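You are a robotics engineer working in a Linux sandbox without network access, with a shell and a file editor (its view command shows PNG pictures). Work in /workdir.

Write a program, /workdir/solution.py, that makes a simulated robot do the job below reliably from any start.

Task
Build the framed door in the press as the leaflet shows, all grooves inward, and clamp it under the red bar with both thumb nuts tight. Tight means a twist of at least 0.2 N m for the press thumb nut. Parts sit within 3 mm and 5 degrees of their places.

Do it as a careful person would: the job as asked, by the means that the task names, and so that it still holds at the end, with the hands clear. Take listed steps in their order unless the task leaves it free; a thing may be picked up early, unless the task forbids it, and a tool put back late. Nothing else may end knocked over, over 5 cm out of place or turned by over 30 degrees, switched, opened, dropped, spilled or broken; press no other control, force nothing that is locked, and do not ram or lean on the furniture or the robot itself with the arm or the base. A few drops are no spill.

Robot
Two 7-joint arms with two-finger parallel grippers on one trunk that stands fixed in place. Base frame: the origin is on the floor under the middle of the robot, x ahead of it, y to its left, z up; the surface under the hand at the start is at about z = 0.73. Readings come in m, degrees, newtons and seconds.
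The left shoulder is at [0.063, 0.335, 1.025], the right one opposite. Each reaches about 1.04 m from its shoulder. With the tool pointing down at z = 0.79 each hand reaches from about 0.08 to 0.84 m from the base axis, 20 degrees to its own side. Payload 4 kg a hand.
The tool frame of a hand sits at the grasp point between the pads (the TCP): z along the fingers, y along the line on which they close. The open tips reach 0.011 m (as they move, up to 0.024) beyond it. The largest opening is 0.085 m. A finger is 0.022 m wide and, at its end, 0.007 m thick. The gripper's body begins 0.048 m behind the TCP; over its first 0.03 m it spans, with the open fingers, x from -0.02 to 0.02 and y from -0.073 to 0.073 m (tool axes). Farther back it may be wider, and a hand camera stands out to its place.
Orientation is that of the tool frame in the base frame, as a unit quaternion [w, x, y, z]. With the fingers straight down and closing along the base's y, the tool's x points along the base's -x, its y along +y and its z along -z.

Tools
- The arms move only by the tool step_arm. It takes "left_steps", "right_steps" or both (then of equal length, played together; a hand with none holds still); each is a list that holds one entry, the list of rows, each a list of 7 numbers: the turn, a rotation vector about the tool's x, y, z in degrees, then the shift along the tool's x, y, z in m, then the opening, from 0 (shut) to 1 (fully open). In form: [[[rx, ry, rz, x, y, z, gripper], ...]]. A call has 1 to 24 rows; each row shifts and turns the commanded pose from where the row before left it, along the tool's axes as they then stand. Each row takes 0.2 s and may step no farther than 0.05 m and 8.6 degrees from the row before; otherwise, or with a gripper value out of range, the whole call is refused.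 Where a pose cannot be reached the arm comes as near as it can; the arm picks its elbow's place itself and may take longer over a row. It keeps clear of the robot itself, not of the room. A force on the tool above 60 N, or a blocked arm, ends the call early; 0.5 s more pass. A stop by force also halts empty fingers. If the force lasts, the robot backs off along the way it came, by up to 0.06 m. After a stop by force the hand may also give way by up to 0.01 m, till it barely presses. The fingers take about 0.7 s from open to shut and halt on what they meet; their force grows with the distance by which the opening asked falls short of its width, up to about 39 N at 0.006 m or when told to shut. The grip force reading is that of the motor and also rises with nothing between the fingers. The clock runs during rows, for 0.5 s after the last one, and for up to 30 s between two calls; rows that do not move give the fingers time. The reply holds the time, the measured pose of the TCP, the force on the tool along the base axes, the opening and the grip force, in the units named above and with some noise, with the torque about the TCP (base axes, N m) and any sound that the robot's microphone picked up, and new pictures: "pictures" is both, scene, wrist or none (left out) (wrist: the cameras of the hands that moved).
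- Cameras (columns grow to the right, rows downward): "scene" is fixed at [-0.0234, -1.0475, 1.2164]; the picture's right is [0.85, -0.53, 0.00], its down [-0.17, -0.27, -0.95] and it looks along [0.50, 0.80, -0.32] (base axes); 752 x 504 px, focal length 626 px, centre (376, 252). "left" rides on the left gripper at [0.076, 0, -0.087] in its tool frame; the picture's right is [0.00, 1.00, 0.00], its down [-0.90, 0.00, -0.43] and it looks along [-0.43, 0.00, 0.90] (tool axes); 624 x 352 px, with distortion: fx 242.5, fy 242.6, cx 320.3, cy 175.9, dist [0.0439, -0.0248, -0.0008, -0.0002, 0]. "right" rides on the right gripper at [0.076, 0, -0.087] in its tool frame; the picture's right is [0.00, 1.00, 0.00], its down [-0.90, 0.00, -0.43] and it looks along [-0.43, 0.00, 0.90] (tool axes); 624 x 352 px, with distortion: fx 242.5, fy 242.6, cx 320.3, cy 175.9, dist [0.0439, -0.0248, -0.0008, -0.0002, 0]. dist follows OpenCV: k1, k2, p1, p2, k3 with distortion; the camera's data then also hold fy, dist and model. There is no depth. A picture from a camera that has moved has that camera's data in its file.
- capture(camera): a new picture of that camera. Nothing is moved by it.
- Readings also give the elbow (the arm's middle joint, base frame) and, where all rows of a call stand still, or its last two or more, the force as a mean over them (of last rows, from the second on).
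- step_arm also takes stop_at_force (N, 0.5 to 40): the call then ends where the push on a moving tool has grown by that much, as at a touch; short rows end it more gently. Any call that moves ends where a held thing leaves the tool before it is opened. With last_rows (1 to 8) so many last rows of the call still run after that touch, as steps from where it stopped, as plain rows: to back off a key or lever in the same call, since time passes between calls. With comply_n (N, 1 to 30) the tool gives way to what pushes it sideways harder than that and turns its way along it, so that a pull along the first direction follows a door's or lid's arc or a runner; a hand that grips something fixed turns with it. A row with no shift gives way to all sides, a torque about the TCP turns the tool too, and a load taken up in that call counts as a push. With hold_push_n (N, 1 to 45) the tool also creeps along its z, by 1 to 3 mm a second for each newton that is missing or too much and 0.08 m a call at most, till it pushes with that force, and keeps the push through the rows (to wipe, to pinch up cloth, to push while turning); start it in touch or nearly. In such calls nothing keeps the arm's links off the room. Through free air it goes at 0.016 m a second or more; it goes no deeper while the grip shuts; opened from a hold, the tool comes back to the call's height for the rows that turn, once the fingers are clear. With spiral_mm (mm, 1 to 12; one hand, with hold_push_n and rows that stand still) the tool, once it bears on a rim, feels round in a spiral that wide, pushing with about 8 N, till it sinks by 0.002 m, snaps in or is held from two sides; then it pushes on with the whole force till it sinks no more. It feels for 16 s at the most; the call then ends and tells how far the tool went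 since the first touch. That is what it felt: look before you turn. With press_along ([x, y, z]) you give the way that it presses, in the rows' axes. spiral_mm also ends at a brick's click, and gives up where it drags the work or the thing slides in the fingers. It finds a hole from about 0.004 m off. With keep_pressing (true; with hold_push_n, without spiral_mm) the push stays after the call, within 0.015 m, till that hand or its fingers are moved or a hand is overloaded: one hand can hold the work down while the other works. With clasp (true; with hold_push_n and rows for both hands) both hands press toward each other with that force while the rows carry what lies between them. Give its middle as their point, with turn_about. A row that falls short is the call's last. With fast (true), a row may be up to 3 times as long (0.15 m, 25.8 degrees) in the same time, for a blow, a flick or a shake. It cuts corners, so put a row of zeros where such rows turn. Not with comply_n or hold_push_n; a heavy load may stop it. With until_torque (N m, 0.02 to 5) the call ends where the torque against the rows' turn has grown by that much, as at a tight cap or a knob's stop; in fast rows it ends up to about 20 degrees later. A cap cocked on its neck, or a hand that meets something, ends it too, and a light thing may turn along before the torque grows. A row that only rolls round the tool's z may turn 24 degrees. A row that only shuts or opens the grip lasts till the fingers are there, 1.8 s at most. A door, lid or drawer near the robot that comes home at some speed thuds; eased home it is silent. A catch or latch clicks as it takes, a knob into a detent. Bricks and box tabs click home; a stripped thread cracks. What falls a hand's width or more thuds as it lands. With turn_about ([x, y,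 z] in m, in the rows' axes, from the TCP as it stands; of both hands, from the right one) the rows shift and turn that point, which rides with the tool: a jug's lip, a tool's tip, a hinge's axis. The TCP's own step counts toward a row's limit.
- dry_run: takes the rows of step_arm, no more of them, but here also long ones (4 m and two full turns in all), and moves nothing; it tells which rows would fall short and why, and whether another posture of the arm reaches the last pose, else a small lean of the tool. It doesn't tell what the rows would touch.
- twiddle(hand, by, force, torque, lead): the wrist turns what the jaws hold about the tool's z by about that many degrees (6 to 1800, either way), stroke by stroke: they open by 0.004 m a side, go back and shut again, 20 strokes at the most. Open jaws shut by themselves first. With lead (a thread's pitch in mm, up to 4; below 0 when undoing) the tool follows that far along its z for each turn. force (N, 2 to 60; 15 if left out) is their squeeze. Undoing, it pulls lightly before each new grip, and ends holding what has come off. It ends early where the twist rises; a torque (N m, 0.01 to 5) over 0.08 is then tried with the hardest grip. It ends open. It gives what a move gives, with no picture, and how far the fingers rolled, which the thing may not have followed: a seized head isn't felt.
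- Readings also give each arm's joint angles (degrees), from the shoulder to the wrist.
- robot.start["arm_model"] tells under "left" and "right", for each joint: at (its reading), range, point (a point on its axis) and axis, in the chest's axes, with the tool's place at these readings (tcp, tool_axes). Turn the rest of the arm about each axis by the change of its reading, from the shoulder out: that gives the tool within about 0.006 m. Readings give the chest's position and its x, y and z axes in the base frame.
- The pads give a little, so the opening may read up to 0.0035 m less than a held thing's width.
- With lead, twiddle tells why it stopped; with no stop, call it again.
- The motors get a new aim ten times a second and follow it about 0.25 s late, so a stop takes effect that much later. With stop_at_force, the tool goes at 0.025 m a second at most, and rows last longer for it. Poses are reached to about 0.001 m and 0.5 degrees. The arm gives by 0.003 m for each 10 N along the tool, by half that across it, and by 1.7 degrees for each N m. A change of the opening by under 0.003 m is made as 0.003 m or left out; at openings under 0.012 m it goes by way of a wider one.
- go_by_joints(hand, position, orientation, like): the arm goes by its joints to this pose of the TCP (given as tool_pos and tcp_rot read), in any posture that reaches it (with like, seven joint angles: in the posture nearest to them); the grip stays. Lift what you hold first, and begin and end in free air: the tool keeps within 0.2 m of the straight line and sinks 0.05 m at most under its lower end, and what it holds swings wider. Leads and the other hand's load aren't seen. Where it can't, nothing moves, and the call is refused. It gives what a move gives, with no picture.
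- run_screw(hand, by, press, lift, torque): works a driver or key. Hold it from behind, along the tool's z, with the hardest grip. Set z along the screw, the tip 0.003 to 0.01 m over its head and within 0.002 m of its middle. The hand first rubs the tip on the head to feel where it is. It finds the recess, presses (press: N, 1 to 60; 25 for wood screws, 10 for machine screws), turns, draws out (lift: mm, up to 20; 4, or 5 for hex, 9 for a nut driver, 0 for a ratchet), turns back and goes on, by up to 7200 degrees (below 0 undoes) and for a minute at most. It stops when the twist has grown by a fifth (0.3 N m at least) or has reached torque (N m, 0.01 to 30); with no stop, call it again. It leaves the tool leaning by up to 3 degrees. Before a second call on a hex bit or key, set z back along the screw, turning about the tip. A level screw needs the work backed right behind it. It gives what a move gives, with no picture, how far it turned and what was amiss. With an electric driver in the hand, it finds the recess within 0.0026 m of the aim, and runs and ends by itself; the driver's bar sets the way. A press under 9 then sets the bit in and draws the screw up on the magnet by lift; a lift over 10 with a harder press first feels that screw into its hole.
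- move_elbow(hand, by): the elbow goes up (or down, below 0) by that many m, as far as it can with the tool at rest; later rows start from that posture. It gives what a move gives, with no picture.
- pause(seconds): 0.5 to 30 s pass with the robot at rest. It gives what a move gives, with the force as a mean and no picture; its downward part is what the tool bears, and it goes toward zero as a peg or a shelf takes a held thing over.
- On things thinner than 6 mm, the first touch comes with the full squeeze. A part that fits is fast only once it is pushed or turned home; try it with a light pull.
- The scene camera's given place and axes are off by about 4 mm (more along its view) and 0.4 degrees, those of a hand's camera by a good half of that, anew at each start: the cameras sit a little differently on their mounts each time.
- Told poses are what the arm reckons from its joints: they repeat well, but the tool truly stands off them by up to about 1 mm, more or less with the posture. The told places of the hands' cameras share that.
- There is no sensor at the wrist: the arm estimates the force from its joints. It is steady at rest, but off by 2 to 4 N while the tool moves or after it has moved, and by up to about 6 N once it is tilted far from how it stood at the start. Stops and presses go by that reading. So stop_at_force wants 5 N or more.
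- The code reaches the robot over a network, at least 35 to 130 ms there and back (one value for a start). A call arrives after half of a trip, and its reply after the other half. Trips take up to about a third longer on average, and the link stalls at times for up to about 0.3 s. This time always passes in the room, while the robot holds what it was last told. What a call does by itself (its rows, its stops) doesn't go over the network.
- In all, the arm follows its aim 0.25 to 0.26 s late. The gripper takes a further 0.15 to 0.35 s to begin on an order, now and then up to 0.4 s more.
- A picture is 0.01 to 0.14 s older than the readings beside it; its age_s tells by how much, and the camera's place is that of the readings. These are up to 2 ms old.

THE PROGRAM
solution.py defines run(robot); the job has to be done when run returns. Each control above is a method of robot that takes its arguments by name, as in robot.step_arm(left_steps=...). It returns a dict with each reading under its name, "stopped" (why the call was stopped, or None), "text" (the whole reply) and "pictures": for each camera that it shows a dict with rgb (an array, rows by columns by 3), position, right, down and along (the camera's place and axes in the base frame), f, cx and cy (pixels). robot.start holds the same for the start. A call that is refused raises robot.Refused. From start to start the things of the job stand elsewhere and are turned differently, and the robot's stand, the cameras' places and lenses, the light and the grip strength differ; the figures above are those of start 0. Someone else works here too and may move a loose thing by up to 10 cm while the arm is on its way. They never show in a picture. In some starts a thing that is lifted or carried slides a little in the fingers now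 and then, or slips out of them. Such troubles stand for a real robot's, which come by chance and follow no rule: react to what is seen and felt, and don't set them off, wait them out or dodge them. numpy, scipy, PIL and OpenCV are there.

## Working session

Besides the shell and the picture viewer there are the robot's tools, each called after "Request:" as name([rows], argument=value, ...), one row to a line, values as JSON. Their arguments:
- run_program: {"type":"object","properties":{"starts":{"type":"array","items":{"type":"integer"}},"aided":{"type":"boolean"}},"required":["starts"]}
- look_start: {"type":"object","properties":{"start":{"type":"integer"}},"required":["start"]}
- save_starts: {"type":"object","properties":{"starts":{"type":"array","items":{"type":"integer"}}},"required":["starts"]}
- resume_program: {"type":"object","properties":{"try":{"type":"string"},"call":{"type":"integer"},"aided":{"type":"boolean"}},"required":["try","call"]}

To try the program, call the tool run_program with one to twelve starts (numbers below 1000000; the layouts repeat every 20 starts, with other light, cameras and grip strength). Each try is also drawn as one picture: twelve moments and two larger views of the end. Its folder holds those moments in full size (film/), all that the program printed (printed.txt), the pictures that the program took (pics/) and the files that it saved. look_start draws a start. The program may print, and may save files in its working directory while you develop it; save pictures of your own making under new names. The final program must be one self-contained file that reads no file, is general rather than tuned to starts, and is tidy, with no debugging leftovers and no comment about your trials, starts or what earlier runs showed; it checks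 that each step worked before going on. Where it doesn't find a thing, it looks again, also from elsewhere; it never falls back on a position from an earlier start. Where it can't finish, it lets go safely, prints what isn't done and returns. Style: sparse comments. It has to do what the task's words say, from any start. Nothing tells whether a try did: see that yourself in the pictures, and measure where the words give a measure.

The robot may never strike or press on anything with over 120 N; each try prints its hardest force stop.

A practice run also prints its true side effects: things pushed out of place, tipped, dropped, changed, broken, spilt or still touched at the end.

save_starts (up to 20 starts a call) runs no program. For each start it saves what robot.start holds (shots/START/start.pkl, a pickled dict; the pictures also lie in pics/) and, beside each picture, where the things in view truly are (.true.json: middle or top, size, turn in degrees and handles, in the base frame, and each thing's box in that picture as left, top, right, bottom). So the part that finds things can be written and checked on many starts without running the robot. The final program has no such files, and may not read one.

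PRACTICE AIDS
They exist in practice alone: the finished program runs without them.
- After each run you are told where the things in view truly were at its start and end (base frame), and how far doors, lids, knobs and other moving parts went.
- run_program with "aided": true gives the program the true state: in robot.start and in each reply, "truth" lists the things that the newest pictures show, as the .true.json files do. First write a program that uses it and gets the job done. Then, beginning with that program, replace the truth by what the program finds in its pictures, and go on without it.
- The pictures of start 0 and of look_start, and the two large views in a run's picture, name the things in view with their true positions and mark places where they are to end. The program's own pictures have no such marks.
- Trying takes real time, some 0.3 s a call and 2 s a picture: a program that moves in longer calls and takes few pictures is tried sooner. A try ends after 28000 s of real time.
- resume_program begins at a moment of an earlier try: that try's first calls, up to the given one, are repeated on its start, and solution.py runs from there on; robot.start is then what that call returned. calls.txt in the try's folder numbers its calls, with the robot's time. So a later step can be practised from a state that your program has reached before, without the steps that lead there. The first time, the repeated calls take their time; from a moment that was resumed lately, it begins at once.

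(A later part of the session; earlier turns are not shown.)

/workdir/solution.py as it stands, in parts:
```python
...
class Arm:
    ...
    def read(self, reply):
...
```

```bash
cd /workdir && cp solution.py final_039.py && wc -l solution.py && python -c "import ast;ast.parse(open('solution.py').read())" && python unused.py solution.py
```

```text
2229 solution.py
unused run
undefined []
2229 lines; >130: 0 >120: 39 max 126
```

Request:
run_program(starts=[114,115,116,117,118,119,120,121,122,123,124,125])

```text
start 114: the program ran to its end; ended at 1843 s after 680 calls; force stops 0; side effects: none; picture: runs/039_start114/film.png
truly, at the start (base frame, m): door stile middle [0.293, 0.06, 0.752], turned -83.0 degrees; door stile middle [0.286, -0.316, 0.752], turned -92.0 degrees; door rail middle [0.512, 0.322, 0.78], turned 46.0 degrees; door rail middle [0.308, 0.31, 0.78], turned 35.0 degrees; loose tenon middle [0.396, 0.313, 0.755], turned -86.0 degrees; loose tenon middle [0.4, 0.261, 0.755], turned -86.0 degrees; loose tenon middle [0.404, 0.21, 0.755], turned -86.0 degrees; loose tenon middle [0.408, 0.158, 0.755], turned -86.0 degrees; centre panel middle [0.538, -0.493, 0.793], turned -82.0 degrees; clamp bar middle [0.387, -0.09, 0.741], turned -88.0 degrees; press thumb nut middle [0.562, -0.112, 0.739], turned 59.0 degrees; press thumb nut middle [0.443, -0.392, 0.739], turned 52.0 degrees; leaflet middle [0.626, 0.262, 0.875], turned -91.0 degrees; rail holder middle [0.426, 0.237, 0.739], turned -86.0 degrees
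truly, at the end (base frame, m): door stile middle [0.483, -0.13, 0.77], turned 90.0 degrees; door stile middle [0.286, -0.316, 0.752], turned -92.0 degrees; door rail middle [0.483, -0.258, 0.843], turned 90.0 degrees; loose tenon middle [0.396, 0.313, 0.755], turned -86.0 degrees; loose tenon middle [0.483, -0.003, 0.793], turned 90.0 degrees; loose tenon middle [0.404, 0.21, 0.755], turned -86.0 degrees; centre panel middle [0.538, -0.493, 0.793], turned -82.0 degrees; clamp bar middle [0.387, -0.09, 0.741], turned -88.0 degrees; press thumb nut middle [0.562, -0.112, 0.739], turned 59.0 degrees; press thumb nut middle [0.443, -0.392, 0.739], turned 52.0 degrees; panel holder middle [0.538, -0.493, 0.742], turned -82.0 degrees
the rail slipped out of the fingers
no rail is to be seen
no rail is to be seen
no rail is to be seen
no rail is to be seen
no rail is to be seen
no rail is to be seen
Giving up: it was tried 6 times.
Not done: left rail, panel, upper right tenon, upper left tenon, upper stile, red bar, right nut, left nut, last tightening.

start 115: the program ran to its end; ended at 1307 s after 480 calls; force stops 0; side effects: none; picture: runs/039_start115/film.png
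truly, at the start (base frame, m): door stile middle [0.283, 0.201, 0.752], turned 98.0 degrees; door stile middle [0.308, -0.255, 0.752], turned -90.0 degrees; door rail middle [0.364, 0.351, 0.78], turned 64.0 degrees; door rail middle [0.359, 0.225, 0.78], turned -53.0 degrees; loose tenon middle [0.429, 0.367, 0.755], turned -90.0 degrees; loose tenon middle [0.429, 0.315, 0.755], turned -90.0 degrees; loose tenon middle [0.429, 0.263, 0.755], turned -90.0 degrees; loose tenon middle [0.428, 0.211, 0.755], turned -90.0 degrees; centre panel middle [0.412, -0.44, 0.793], turned -67.0 degrees; clamp bar middle [0.357, -0.045, 0.741], turned -93.0 degrees; press thumb nut middle [0.268, -0.301, 0.739], turned 75.0 degrees; press thumb nut middle [0.587, -0.249, 0.739], turned -10.0 degrees; leaflet middle [0.622, 0.286, 0.875], turned -89.0 degrees; rail holder middle [0.453, 0.289, 0.739], turned -90.0 degrees
truly, at the end (base frame, m): door stile middle [0.483, -0.08, 0.77], turned -90.0 degrees; door stile middle [0.483, -0.08, 0.915], turned -90.0 degrees; door rail middle [0.483, 0.047, 0.843], turned -90.0 degrees; door rail middle [0.483, -0.208, 0.843], turned 90.0 degrees; centre panel middle [0.483, -0.081, 0.842], turned -90.0 degrees; clamp bar middle [0.483, -0.08, 0.949], turned 90.0 degrees; press thumb nut middle [0.483, 0.098, 0.969], turned 128.0 degrees; press thumb nut middle [0.483, -0.258, 0.969], turned -92.0 degrees; panel holder middle [0.412, -0.44, 0.742], turned -67.0 degrees; leaflet middle [0.622, 0.286, 0.875], turned -89.0 degrees
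the rail slipped out of the fingers
The door is built and clamped.

start 116: the program ran to its end; ended at 1210 s after 416 calls; force stops 0; side effects: none; picture: runs/039_start116/film.png
truly, at the start (base frame, m): door stile middle [0.311, 0.16, 0.752], turned -90.0 degrees; door stile middle [0.299, -0.202, 0.752], turned -93.0 degrees; door rail middle [0.323, 0.468, 0.78], turned 83.0 degrees; door rail middle [0.432, 0.478, 0.78], turned -130.0 degrees; loose tenon middle [0.388, 0.378, 0.755], turned -90.0 degrees; loose tenon middle [0.389, 0.326, 0.755], turned -90.0 degrees; loose tenon middle [0.389, 0.274, 0.755], turned -90.0 degrees; loose tenon middle [0.389, 0.222, 0.755], turned -90.0 degrees; centre panel middle [0.537, -0.371, 0.793], turned -88.0 degrees; clamp bar middle [0.368, -0.05, 0.741], turned -95.0 degrees; press thumb nut middle [0.349, -0.282, 0.739], turned 103.0 degrees; press thumb nut middle [0.363, -0.451, 0.739], turned -67.0 degrees; leaflet middle [0.608, 0.355, 0.875], turned -85.0 degrees; rail holder middle [0.413, 0.3, 0.739], turned -90.0 degrees
truly, at the end (base frame, m): door stile middle [0.483, -0.03, 0.77], turned 90.0 degrees; door stile middle [0.483, -0.03, 0.915], turned 90.0 degrees; door rail middle [0.483, -0.157, 0.843], turned 90.0 degrees; door rail middle [0.484, 0.098, 0.843], turned -91.0 degrees; centre panel middle [0.483, -0.03, 0.842], turned 90.0 degrees; clamp bar middle [0.483, -0.03, 0.949], turned 90.0 degrees; press thumb nut middle [0.483, 0.148, 0.969], turned 141.0 degrees; press thumb nut middle [0.483, -0.208, 0.969], turned 171.0 degrees; leaflet middle [0.608, 0.355, 0.875], turned -85.0 degrees
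The door is built and clamped.

start 117: the program ran to its end; ended at 1244 s after 420 calls; force stops 0; side effects: none; picture: runs/039_start117/film.png
truly, at the start (base frame, m): door stile middle [0.299, 0.157, 0.752], turned -92.0 degrees; door stile middle [0.286, -0.178, 0.752], turned -89.0 degrees; door rail middle [0.435, 0.508, 0.78], turned 31.0 degrees; door rail middle [0.346, 0.311, 0.78], turned 94.0 degrees; loose tenon middle [0.435, 0.399, 0.755], turned -92.0 degrees; loose tenon middle [0.433, 0.347, 0.755], turned -92.0 degrees; loose tenon middle [0.431, 0.295, 0.755], turned -92.0 degrees; loose tenon middle [0.429, 0.243, 0.755], turned -92.0 degrees; centre panel middle [0.397, -0.378, 0.793], turned -88.0 degrees; clamp bar middle [0.368, -0.008, 0.741], turned -94.0 degrees; press thumb nut middle [0.331, -0.34, 0.739], turned -92.0 degrees; press thumb nut middle [0.61, -0.219, 0.739], turned -12.0 degrees; leaflet middle [0.615, 0.306, 0.875], turned -86.0 degrees; rail holder middle [0.456, 0.321, 0.739], turned -92.0 degrees
truly, at the end (base frame, m): door stile middle [0.483, -0.03, 0.77], turned 90.0 degrees; door stile middle [0.482, -0.03, 0.915], turned 90.0 degrees; door rail middle [0.482, 0.098, 0.843], turned -90.0 degrees; door rail middle [0.483, -0.157, 0.843], turned 90.0 degrees; centre panel middle [0.483, -0.029, 0.842], turned 90.0 degrees; clamp bar middle [0.483, -0.03, 0.949], turned -90.0 degrees; press thumb nut middle [0.483, 0.148, 0.969], turned -35.0 degrees; press thumb nut middle [0.483, -0.208, 0.969], turned -116.0 degrees; panel holder middle [0.397, -0.378, 0.742], turned -88.0 degrees; leaflet middle [0.615, 0.306, 0.875], turned -86.0 degrees
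The door is built and clamped.

start 118: the program ran to its end; ended at 1325 s after 472 calls; force stops 0; side effects: none; picture: runs/039_start118/film.png
truly, at the start (base frame, m): door stile middle [0.462, 0.088, 0.752], turned -87.0 degrees; door stile middle [0.451, -0.271, 0.752], turned -82.0 degrees; door rail middle [0.518, 0.22, 0.78], turned -43.0 degrees; door rail middle [0.54, 0.348, 0.78], turned -39.0 degrees; loose tenon middle [0.579, 0.287, 0.755], turned -90.0 degrees; loose tenon middle [0.579, 0.235, 0.755], turned -90.0 degrees; loose tenon middle [0.579, 0.183, 0.755], turned -90.0 degrees; loose tenon middle [0.579, 0.131, 0.755], turned -90.0 degrees; centre panel middle [0.628, -0.499, 0.793], turned -90.0 degrees; clamp bar middle [0.541, -0.25, 0.741], turned 92.0 degrees; press thumb nut middle [0.792, -0.311, 0.739], turned 17.0 degrees; press thumb nut middle [0.78, -0.26, 0.739], turned 41.0 degrees; rail holder middle [0.603, 0.209, 0.739], turned -90.0 degrees
truly, at the end (base frame, m): door stile middle [0.633, -0.13, 0.77], turned -90.0 degrees; door stile middle [0.633, -0.129, 0.915], turned -90.0 degrees; door rail middle [0.633, -0.257, 0.843], turned 90.0 degrees; door rail middle [0.633, -0.002, 0.843], turned -90.0 degrees; centre panel middle [0.633, -0.13, 0.842], turned -90.0 degrees; clamp bar middle [0.634, -0.13, 0.949], turned 90.0 degrees; press thumb nut middle [0.633, 0.048, 0.969], turned -166.0 degrees; press thumb nut middle [0.633, -0.308, 0.969], turned 19.0 degrees
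The door is built and clamped.

start 119: the program ran to its end; ended at 1548 s after 550 calls; force stops 0; side effects: none; picture: runs/039_start119/film.png
truly, at the start (base frame, m): door stile middle [0.396, 0.027, 0.752], turned -86.0 degrees; door stile middle [0.407, -0.295, 0.752], turned -88.0 degrees; door rail middle [0.657, -0.041, 0.78], turned 147.0 degrees; door rail middle [0.614, 0.179, 0.78], turned -152.0 degrees; loose tenon middle [0.457, 0.299, 0.755], turned -89.0 degrees; loose tenon middle [0.458, 0.247, 0.755], turned -89.0 degrees; loose tenon middle [0.459, 0.195, 0.755], turned -89.0 degrees; loose tenon middle [0.46, 0.143, 0.755], turned -89.0 degrees; centre panel middle [0.686, -0.439, 0.793], turned -93.0 degrees; clamp bar middle [0.486, -0.231, 0.741], turned -92.0 degrees; press thumb nut middle [0.53, -0.492, 0.739], turned 11.0 degrees; press thumb nut middle [0.447, -0.499, 0.739], turned 67.0 degrees; rail holder middle [0.482, 0.221, 0.739], turned -89.0 degrees; leaflet middle [0.721, 0.265, 0.875], turned -90.0 degrees
truly, at the end (base frame, m): door stile middle [0.583, -0.129, 0.77], turned 90.0 degrees; door stile middle [0.584, -0.129, 0.915], turned -90.0 degrees; door rail middle [0.583, -0.002, 0.843], turned -90.0 degrees; door rail middle [0.583, -0.257, 0.843], turned 90.0 degrees; centre panel middle [0.583, -0.129, 0.842], turned 90.0 degrees; clamp bar middle [0.583, -0.13, 0.949], turned 90.0 degrees; press thumb nut middle [0.583, 0.048, 0.969], turned -111.0 degrees; press thumb nut middle [0.583, -0.308, 0.969], turned 63.0 degrees; clamp peg middle [0.291, 0.687, 0.76], turned -90.0 degrees; soft-close damper middle [0.38, 0.7, 0.74], turned -90.0 degrees
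the tenon slipped out of the fingers
The door is built and clamped.

start 120: the program ran to its end; ended at 1388 s after 495 calls; force stops 0; side effects: none; picture: runs/039_start120/film.png
truly, at the start (base frame, m): door stile middle [0.296, 0.004, 0.752], turned -94.0 degrees; door stile middle [0.291, -0.407, 0.752], turned -96.0 degrees; door rail middle [0.529, 0.063, 0.78], turned 79.0 degrees; door rail middle [0.365, 0.054, 0.78], turned -78.0 degrees; loose tenon middle [0.414, 0.233, 0.755], turned -90.0 degrees; loose tenon middle [0.414, 0.181, 0.755], turned -90.0 degrees; loose tenon middle [0.414, 0.129, 0.755], turned -90.0 degrees; loose tenon middle [0.414, 0.077, 0.755], turned -90.0 degrees; centre panel middle [0.593, -0.491, 0.793], turned -92.0 degrees; clamp bar middle [0.392, -0.189, 0.741], turned -91.0 degrees; press thumb nut middle [0.321, -0.192, 0.739], turned -16.0 degrees; press thumb nut middle [0.444, -0.556, 0.739], turned -113.0 degrees; leaflet middle [0.626, 0.215, 0.875], turned -90.0 degrees; rail holder middle [0.438, 0.155, 0.739], turned -90.0 degrees
truly, at the end (base frame, m): door stile middle [0.483, -0.18, 0.77], turned -90.0 degrees; door stile middle [0.483, -0.18, 0.915], turned -90.0 degrees; door rail middle [0.483, -0.053, 0.843], turned -90.0 degrees; door rail middle [0.483, -0.308, 0.843], turned 90.0 degrees; centre panel middle [0.483, -0.18, 0.842], turned -90.0 degrees; clamp bar middle [0.483, -0.181, 0.949], turned 90.0 degrees; press thumb nut middle [0.483, -0.358, 0.969], turned 143.0 degrees; press thumb nut middle [0.483, -0.002, 0.969], turned -94.0 degrees
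the nut has moved
The door is built and clamped.

start 121: the program ran to its end; ended at 1980 s after 668 calls; force stops 0; side effects: none; picture: runs/039_start121/film.png
truly, at the start (base frame, m): door stile middle [0.373, -0.035, 0.752], turned -92.0 degrees; door stile middle [0.385, -0.389, 0.752], turned -86.0 degrees; door rail middle [0.418, 0.167, 0.78], turned 4.0 degrees; door rail middle [0.418, 0.231, 0.78], turned 34.0 degrees; loose tenon middle [0.495, 0.258, 0.755], turned -96.0 degrees; loose tenon middle [0.49, 0.206, 0.755], turned -96.0 degrees; loose tenon middle [0.485, 0.154, 0.755], turned -96.0 degrees; loose tenon middle [0.48, 0.102, 0.755], turned -96.0 degrees; centre panel middle [0.612, -0.482, 0.793], turned -107.0 degrees; clamp bar middle [0.448, -0.247, 0.741], turned -89.0 degrees; press thumb nut middle [0.442, -0.49, 0.739], turned -100.0 degrees; press thumb nut middle [0.494, -0.62, 0.739], turned 148.0 degrees; leaflet middle [0.671, 0.221, 0.875], turned -88.0 degrees; rail holder middle [0.512, 0.178, 0.739], turned -96.0 degrees
truly, at the end (base frame, m): door stile middle [0.533, -0.18, 0.77], turned 90.0 degrees; door stile middle [0.533, -0.18, 0.915], turned -90.0 degrees; door rail middle [0.533, -0.308, 0.843], turned 90.0 degrees; door rail middle [0.533, -0.052, 0.843], turned -90.0 degrees; centre panel middle [0.533, -0.179, 0.842], turned 90.0 degrees; clamp bar middle [0.533, -0.179, 0.949], turned 90.0 degrees; press thumb nut middle [0.533, -0.358, 0.969], turned 69.0 degrees; press thumb nut middle [0.533, -0.002, 0.969], turned 88.0 degrees; soft-close damper middle [0.33, 0.65, 0.74], turned -90.0 degrees; clamp peg middle [0.241, 0.637, 0.76], turned -90.0 degrees
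the tenon slipped out of the fingers
the rail slipped out of the fingers
the nut has moved
The door is built and clamped.

start 122: the program ran to its end; ended at 1525 s after 464 calls; force stops 0; side effects: none; picture: runs/039_start122/film.png
truly, at the start (base frame, m): door stile middle [0.3, 0.142, 0.752], turned -89.0 degrees; door stile middle [0.28, -0.196, 0.752], turned -90.0 degrees; door rail middle [0.348, 0.284, 0.78], turned -56.0 degrees; door rail middle [0.513, 0.34, 0.78], turned 92.0 degrees; loose tenon middle [0.414, 0.383, 0.755], turned -90.0 degrees; loose tenon middle [0.414, 0.331, 0.755], turned -90.0 degrees; loose tenon middle [0.414, 0.279, 0.755], turned -90.0 degrees; loose tenon middle [0.414, 0.227, 0.755], turned -90.0 degrees; centre panel middle [0.583, -0.35, 0.793], turned -87.0 degrees; clamp bar middle [0.361, -0.067, 0.741], turned -92.0 degrees; press thumb nut middle [0.294, -0.441, 0.739], turned -26.0 degrees; press thumb nut middle [0.45, -0.281, 0.739], turned -92.0 degrees; leaflet middle [0.621, 0.365, 0.875], turned -90.0 degrees; rail holder middle [0.438, 0.305, 0.739], turned -90.0 degrees
truly, at the end (base frame, m): door stile middle [0.483, -0.03, 0.77], turned 90.0 degrees; door stile middle [0.483, -0.03, 0.915], turned 90.0 degrees; door rail middle [0.484, -0.157, 0.843], turned 90.0 degrees; door rail middle [0.483, 0.098, 0.843], turned -90.0 degrees; centre panel middle [0.483, -0.029, 0.842], turned -90.0 degrees; clamp bar middle [0.483, -0.029, 0.949], turned -90.0 degrees; press thumb nut middle [0.483, 0.148, 0.969], turned 31.0 degrees; press thumb nut middle [0.483, -0.208, 0.969], turned 100.0 degrees; leaflet middle [0.621, 0.365, 0.875], turned -90.0 degrees
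The door is built and clamped.

start 123: the program ran to its end; ended at 1416 s after 507 calls; force stops 0; side effects: none; picture: runs/039_start123/film.png
truly, at the start (base frame, m): door stile middle [0.33, 0.309, 0.752], turned 88.0 degrees; door stile middle [0.273, -0.231, 0.752], turned -90.0 degrees; door rail middle [0.625, 0.025, 0.78], turned 134.0 degrees; door rail middle [0.466, 0.482, 0.78], turned 61.0 degrees; loose tenon middle [0.402, 0.376, 0.755], turned -96.0 degrees; loose tenon middle [0.397, 0.324, 0.755], turned -96.0 degrees; loose tenon middle [0.392, 0.273, 0.755], turned -96.0 degrees; loose tenon middle [0.387, 0.221, 0.755], turned -96.0 degrees; centre panel middle [0.576, -0.312, 0.793], turned -99.0 degrees; clamp bar middle [0.377, -0.073, 0.741], turned -93.0 degrees; press thumb nut middle [0.468, -0.341, 0.739], turned 79.0 degrees; press thumb nut middle [0.486, -0.281, 0.739], turned -67.0 degrees
truly, at the end (base frame, m): door stile middle [0.483, -0.03, 0.77], turned -90.0 degrees; door stile middle [0.483, -0.03, 0.915], turned 90.0 degrees; door rail middle [0.483, 0.097, 0.843], turned -90.0 degrees; door rail middle [0.483, -0.158, 0.843], turned 90.0 degrees; centre panel middle [0.483, -0.03, 0.842], turned 90.0 degrees; clamp bar middle [0.483, -0.029, 0.949], turned -90.0 degrees; press thumb nut middle [0.483, 0.148, 0.969], turned -86.0 degrees; press thumb nut middle [0.483, -0.208, 0.969], turned -55.0 degrees; leaflet middle [0.617, 0.344, 0.875], turned -90.0 degrees
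the tenon slipped out of the fingers
The door is built and clamped.

start 124: the program ran to its end; ended at 1442 s after 501 calls; force stops 0; side effects: none; picture: runs/039_start124/film.png
truly, at the start (base frame, m): door stile middle [0.434, 0.214, 0.752], turned -90.0 degrees; door stile middle [0.451, -0.271, 0.752], turned -97.0 degrees; door rail middle [0.497, 0.271, 0.78], turned 35.0 degrees; door rail middle [0.513, 0.412, 0.78], turned 30.0 degrees; loose tenon middle [0.564, 0.333, 0.755], turned -90.0 degrees; loose tenon middle [0.564, 0.281, 0.755], turned -90.0 degrees; loose tenon middle [0.564, 0.229, 0.755], turned -90.0 degrees; loose tenon middle [0.564, 0.177, 0.755], turned -90.0 degrees; centre panel middle [0.743, -0.292, 0.793], turned -128.0 degrees; clamp bar middle [0.531, -0.084, 0.741], turned -86.0 degrees; press thumb nut middle [0.732, -0.15, 0.739], turned -94.0 degrees; press thumb nut middle [0.502, -0.522, 0.739], turned 109.0 degrees; rail holder middle [0.588, 0.255, 0.739], turned -90.0 degrees
truly, at the end (base frame, m): door stile middle [0.633, -0.079, 0.77], turned 90.0 degrees; door stile middle [0.634, -0.08, 0.916], turned 90.0 degrees; door rail middle [0.633, 0.048, 0.843], turned -90.0 degrees; door rail middle [0.633, -0.207, 0.843], turned 90.0 degrees; centre panel middle [0.633, -0.079, 0.842], turned 90.0 degrees; clamp bar middle [0.633, -0.08, 0.949], turned -90.0 degrees; press thumb nut middle [0.633, -0.258, 0.969], turned -116.0 degrees; press thumb nut middle [0.633, 0.098, 0.969], turned 89.0 degrees; clamp peg middle [0.341, 0.737, 0.76], turned -90.0 degrees
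the nut has moved
The door is built and clamped.

start 125: the program ran to its end; ended at 1535 s after 522 calls; force stops 0; side effects: none; picture: runs/039_start125/film.png
truly, at the start (base frame, m): door stile middle [0.313, 0.034, 0.752], turned -86.0 degrees; door stile middle [0.301, -0.301, 0.752], turned -88.0 degrees; door rail middle [0.476, 0.064, 0.78], turned 27.0 degrees; door rail middle [0.394, 0.056, 0.78], turned 73.0 degrees; loose tenon middle [0.43, 0.276, 0.755], turned -84.0 degrees; loose tenon middle [0.435, 0.224, 0.755], turned -84.0 degrees; loose tenon middle [0.44, 0.173, 0.755], turned -84.0 degrees; loose tenon middle [0.445, 0.121, 0.755], turned -84.0 degrees; centre panel middle [0.406, -0.566, 0.793], turned -63.0 degrees; clamp bar middle [0.39, -0.193, 0.741], turned -89.0 degrees; press thumb nut middle [0.601, -0.181, 0.739], turned -11.0 degrees; press thumb nut middle [0.618, -0.425, 0.739], turned 30.0 degrees; leaflet middle [0.619, 0.177, 0.875], turned -90.0 degrees
truly, at the end (base frame, m): door stile middle [0.483, -0.18, 0.77], turned 90.0 degrees; door stile middle [0.484, -0.18, 0.916], turned 90.0 degrees; door rail middle [0.484, -0.053, 0.843], turned -90.0 degrees; door rail middle [0.483, -0.308, 0.843], turned 89.0 degrees; centre panel middle [0.484, -0.18, 0.842], turned -90.0 degrees; clamp bar middle [0.483, -0.179, 0.949], turned -90.0 degrees; press thumb nut middle [0.483, -0.358, 0.969], turned -113.0 degrees; press thumb nut middle [0.483, -0.002, 0.969], turned -168.0 degrees; panel holder middle [0.406, -0.566, 0.742], turned -63.0 degrees
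the nut slipped out of the fingers
The door is built and clamped.
```

```bash
cd /workdir && cmp solution.py final_039.py && ls runs/039_start114 && cat runs/039_start114/printed.txt && ls runs/039_start114/pics | wc -l && tail -5 runs/039_start114/calls.txt
```

```text
calls.txt
film
film.png
pics
printed.txt
solution.py
the rail slipped out of the fingers
no rail is to be seen
no rail is to be seen
no rail is to be seen
no rail is to be seen
no rail is to be seen
no rail is to be seen
Giving up: it was tried 6 times.
Not done: left rail, panel, upper right tenon, upper left tenon, upper stile, red bar, right nut, left nut, last tightening.
508
676 1804.3 s step_arm
677 1804.4 s dry_run
678 1807.6 s step_arm
679 1837.7 s dry_run
680 1842.7 s step_arm
```

View /workdir/runs/039_start114/film.png

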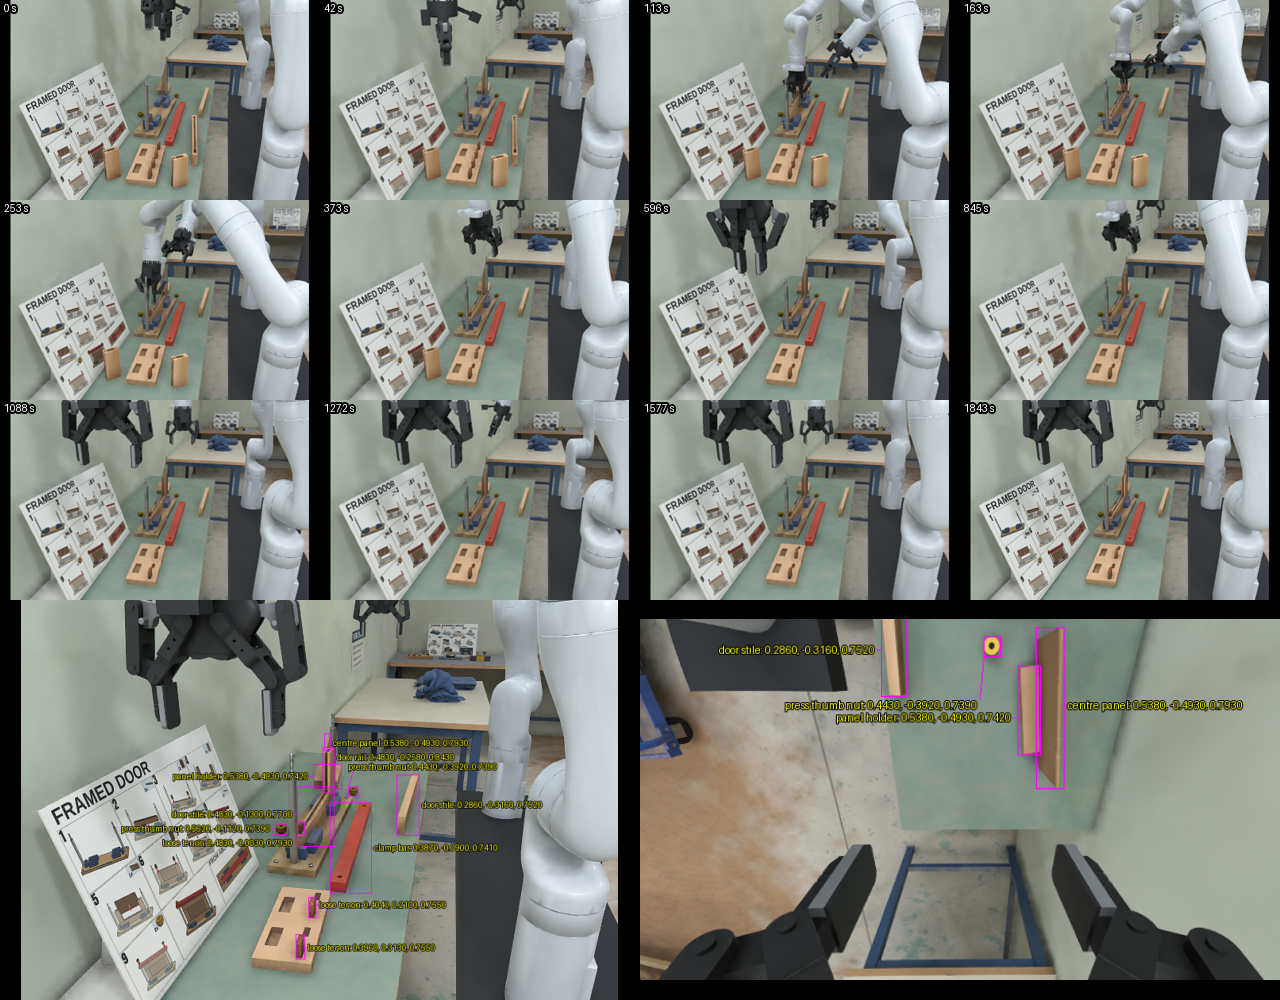

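```bash
cd /workdir && ls runs/039_start114/film; awk '$2>360 && $2<640' runs/039_start114/calls.txt | tr '\n' ';' ; echo; ls runs/039_start114/pics/*.png | sed 's/.*\///' | tr '\n' ' '; cat sh2.py
```

```text
00_0s.png
01_42s.png
02_113s.png
03_163s.png
04_253s.png
05_373s.png
06_596s.png
07_845s.png
08_1088s.png
09_1272s.png
10_1577s.png
11_1843s.png
179 372.8 s dry_run;180 378.2 s step_arm;181 381.2 s step_arm;182 381.4 s dry_run;183 384.2 s step_arm;184 384.3 s dry_run;185 387.6 s step_arm;186 387.7 s dry_run;187 391.3 s step_arm;188 391.4 s dry_run;189 394.6 s step_arm;190 394.7 s dry_run;191 398.2 s step_arm;192 398.3 s dry_run;193 403.3 s step_arm;194 403.5 s dry_run;195 407.7 s step_arm;196 407.9 s dry_run;197 410.1 s step_arm;198 410.3 s dry_run;199 413.1 s step_arm;200 413.2 s dry_run;201 416.8 s step_arm;202 417.0 s dry_run;203 419.6 s step_arm;204 419.8 s dry_run;205 423.0 s step_arm;206 453.1 s dry_run;207 458.6 s step_arm;208 462.3 s step_arm;209 462.4 s dry_run;210 464.8 s step_arm;211 464.9 s dry_run;212 468.2 s step_arm;213 468.3 s dry_run;214 471.9 s step_arm;215 472.0 s dry_run;216 474.6 s step_arm;217 474.7 s dry_run;218 478.1 s step_arm;219 478.2 s dry_run;220 483.3 s step_arm;221 487.9 s go_by_joints;222 488.0 s dry_run;223 491.6 s step_arm;224 491.7 s dry_run;225 493.5 s step_arm;226 493.7 s dry_run;227 496.5 s step_arm;228 496.6 s dry_run;229 500.2 s step_arm;230 500.4 s dry_run;231 503.4 s step_arm;232 503.5 s dry_run;233 506.7 s step_arm;234 536.8 s dry_run;235 542.2 s step_arm;236 544.3 s step_arm;237 545.5 s step_arm;238 546.3 s step_arm;239 548.5 s step_arm;240 549.7 s step_arm;241 551.1 s step_arm;242 551.7 s dry_run;243 557.1 s step_arm;244 557.5 s dry_run;245 561.1 s step_arm;246 562.4 s step_arm;247 563.6 s step_arm;248 566.3 s step_arm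;249 567.5 s step_arm;250 569.9 s step_arm;251 572.1 s step_arm;252 574.3 s step_arm;253 575.5 s step_arm;254 576.7 s step_arm;255 577.2 s dry_run;256 582.8 s step_arm;257 584.1 s step_arm;258 584.2 s dry_run;259 587.2 s step_arm;260 587.4 s dry_run;261 593.5 s step_arm;262 593.6 s dry_run;263 596.0 s step_arm;264 596.1 s dry_run;265 599.0 s step_arm;266 599.1 s dry_run;267 602.7 s step_arm;268 602.9 s dry_run;269 605.3 s step_arm;270 605.5 s dry_run;271 608.9 s step_arm;272 609.0 s dry_run;273 614.0 s step_arm;274 621.1 s go_by_joints;275 621.2 s dry_run;276 624.8 s step_arm;277 625.0 s dry_run;278 627.5 s step_arm;279 627.7 s dry_run;280 630.5 s step_arm;281 630.6 s dry_run;282 634.3 s step_arm;283 634.4 s dry_run;284 636.8 s step_arm;285 637.0 s dry_run;
000_left.png 000_right.png 000_scene.png 004_right.png 007_right.png 009_right.png 012_right.png 014_right.png 017_right.png 024_left.png 026_left.png 029_left.png 031_left.png 034_left.png 036_left.png 046_right.png 059_right.png 060_left.png 065_right.png 066_left.png 070_right.png 071_left.png 077_right.png 090_right.png 092_left.png 102_right.png 103_left.png 125_left.png 138_left.png 139_right.png 151_left.png 152_right.png 172_left.png 183_right.png 185_right.png 188_right.png 190_right.png 192_right.png 194_right.png 200_left.png 202_left.png 204_left.png 206_left.png 208_left.png 211_left.png 215_left.png 217_left.png 219_left.png 221_left.png 223_left.png 226_left.png 230_right.png 232_right.png 234_right.png 236_right.png 239_right.png 241_right.png 245_right.png 247_right.png 249_right.png 251_right.png 253_right.png 255_right.png 261_left.png 263_left.png 265_left.png 267_left.png 269_left.png 272_left.png 277_left.png 286_left.png 287_right.png 294_left.png 295_right.png 302_right.png 304_right.png 307_right.png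 309_right.png 311_right.png 313_right.png 318_left.png 320_left.png 323_left.png 325_left.png 327_left.png 329_left.png 333_left.png 335_left.png 337_left.png 339_left.png 341_left.png 343_left.png 348_right.png 351_right.png 353_right.png 355_right.png 357_right.png 359_right.png 363_right.png 365_right.png 367_right.png 369_right.png 371_right.png 373_right.png 379_left.png 381_left.png 383_left.png 385_left.png 387_left.png 389_left.png 394_left.png 396_left.png 398_left.png 400_left.png 402_left.png 404_left.png 408_right.png 410_right.png 412_right.png 414_right.png 417_right.png 419_right.png 422_right.png 424_right.png 427_right.png 429_right.png 431_right.png 433_right.png 438_left.png 440_left.png 442_left.png 444_left.png 446_left.png 448_left.png 452_left.png 454_left.png 456_left.png 458_left.png 460_left.png 462_left.png 466_right.png 468_right.png 470_right.png 472_right.png 474_right.png 476_right.png 482_right.png 484_right.png 486_right.png 488_right.png 490_right.png 492_right.png 497_left.png 499_left.png 501_left.png 503_left.png 505_left.png 508_left.png 511_left.png 513_left.png 515_left.png 517_left.png 519_left.png 521_left.png 526_right.png 528_right.png 530_right.png 532_right.png 534_right.png 536_right.png 539_right.png 541_right.png 543_right.png 545_right.png 548_right.png 550_right.png 555_left.png 557_left.png 559_left.png 561_left.png 563_left.png 565_left.png 570_left.png 572_left.png 574_left.png 576_left.png 578_left.png 580_left.png 584_right.png 586_right.png 588_right.png 590_right.png 592_right.png 594_right.png 598_right.png 600_right.png 602_right.png 604_right.png 606_right.png 608_right.png 613_left.png 615_left.png 617_left.png 619_left.png 621_left.png 623_left.png 627_left.png 629_left.png 631_left.png 633_left.png 635_left.png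 637_left.png 641_right.png 643_right.png 645_right.png 647_right.png 649_right.png 651_right.png 657_right.png 659_right.png 661_right.png 663_right.png 665_right.png 667_right.png 672_left.png 674_left.png 676_left.png 678_left.png 680_left.png 682_left.png 686_left.png 688_left.png 690_left.png 692_left.png 694_left.png 696_left.png 700_right.png 702_right.png 704_right.png 706_right.png 708_right.png 710_right.png 713_right.png 716_right.png 718_right.png 720_right.png 722_right.png 724_right.png 729_left.png 731_left.png 733_left.png 735_left.png 737_left.png 739_left.png import sys
from PIL import Image, ImageDraw
run=sys.argv[1]; names=sys.argv[3:]; cols=int(sys.argv[2])
import glob
ims=[]
for n in names:
    for f in sorted(glob.glob(f'runs/{run}/pics/{int(n):03d}_*.png')):
        im=Image.open(f).convert('RGB'); ImageDraw.Draw(im).text((4,4),f.split('/')[-1],fill=(255,255,0)); ims.append(im)
w,h=624,352
S=Image.new('RGB',(w*cols,h*((len(ims)+cols-1)//cols)))
for i,im in enumerate(ims): S.paste(im.resize((w,h)),((i%cols)*w,(i//cols)*h))
S.save('v/a.png')
```

```bash
cd /workdir && python sh2.py 039_start114 3 261 263 265 267 269 272 277 286 287 294 295 318 && cp v/a.png v/b.png
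```

```text
(no output)
```

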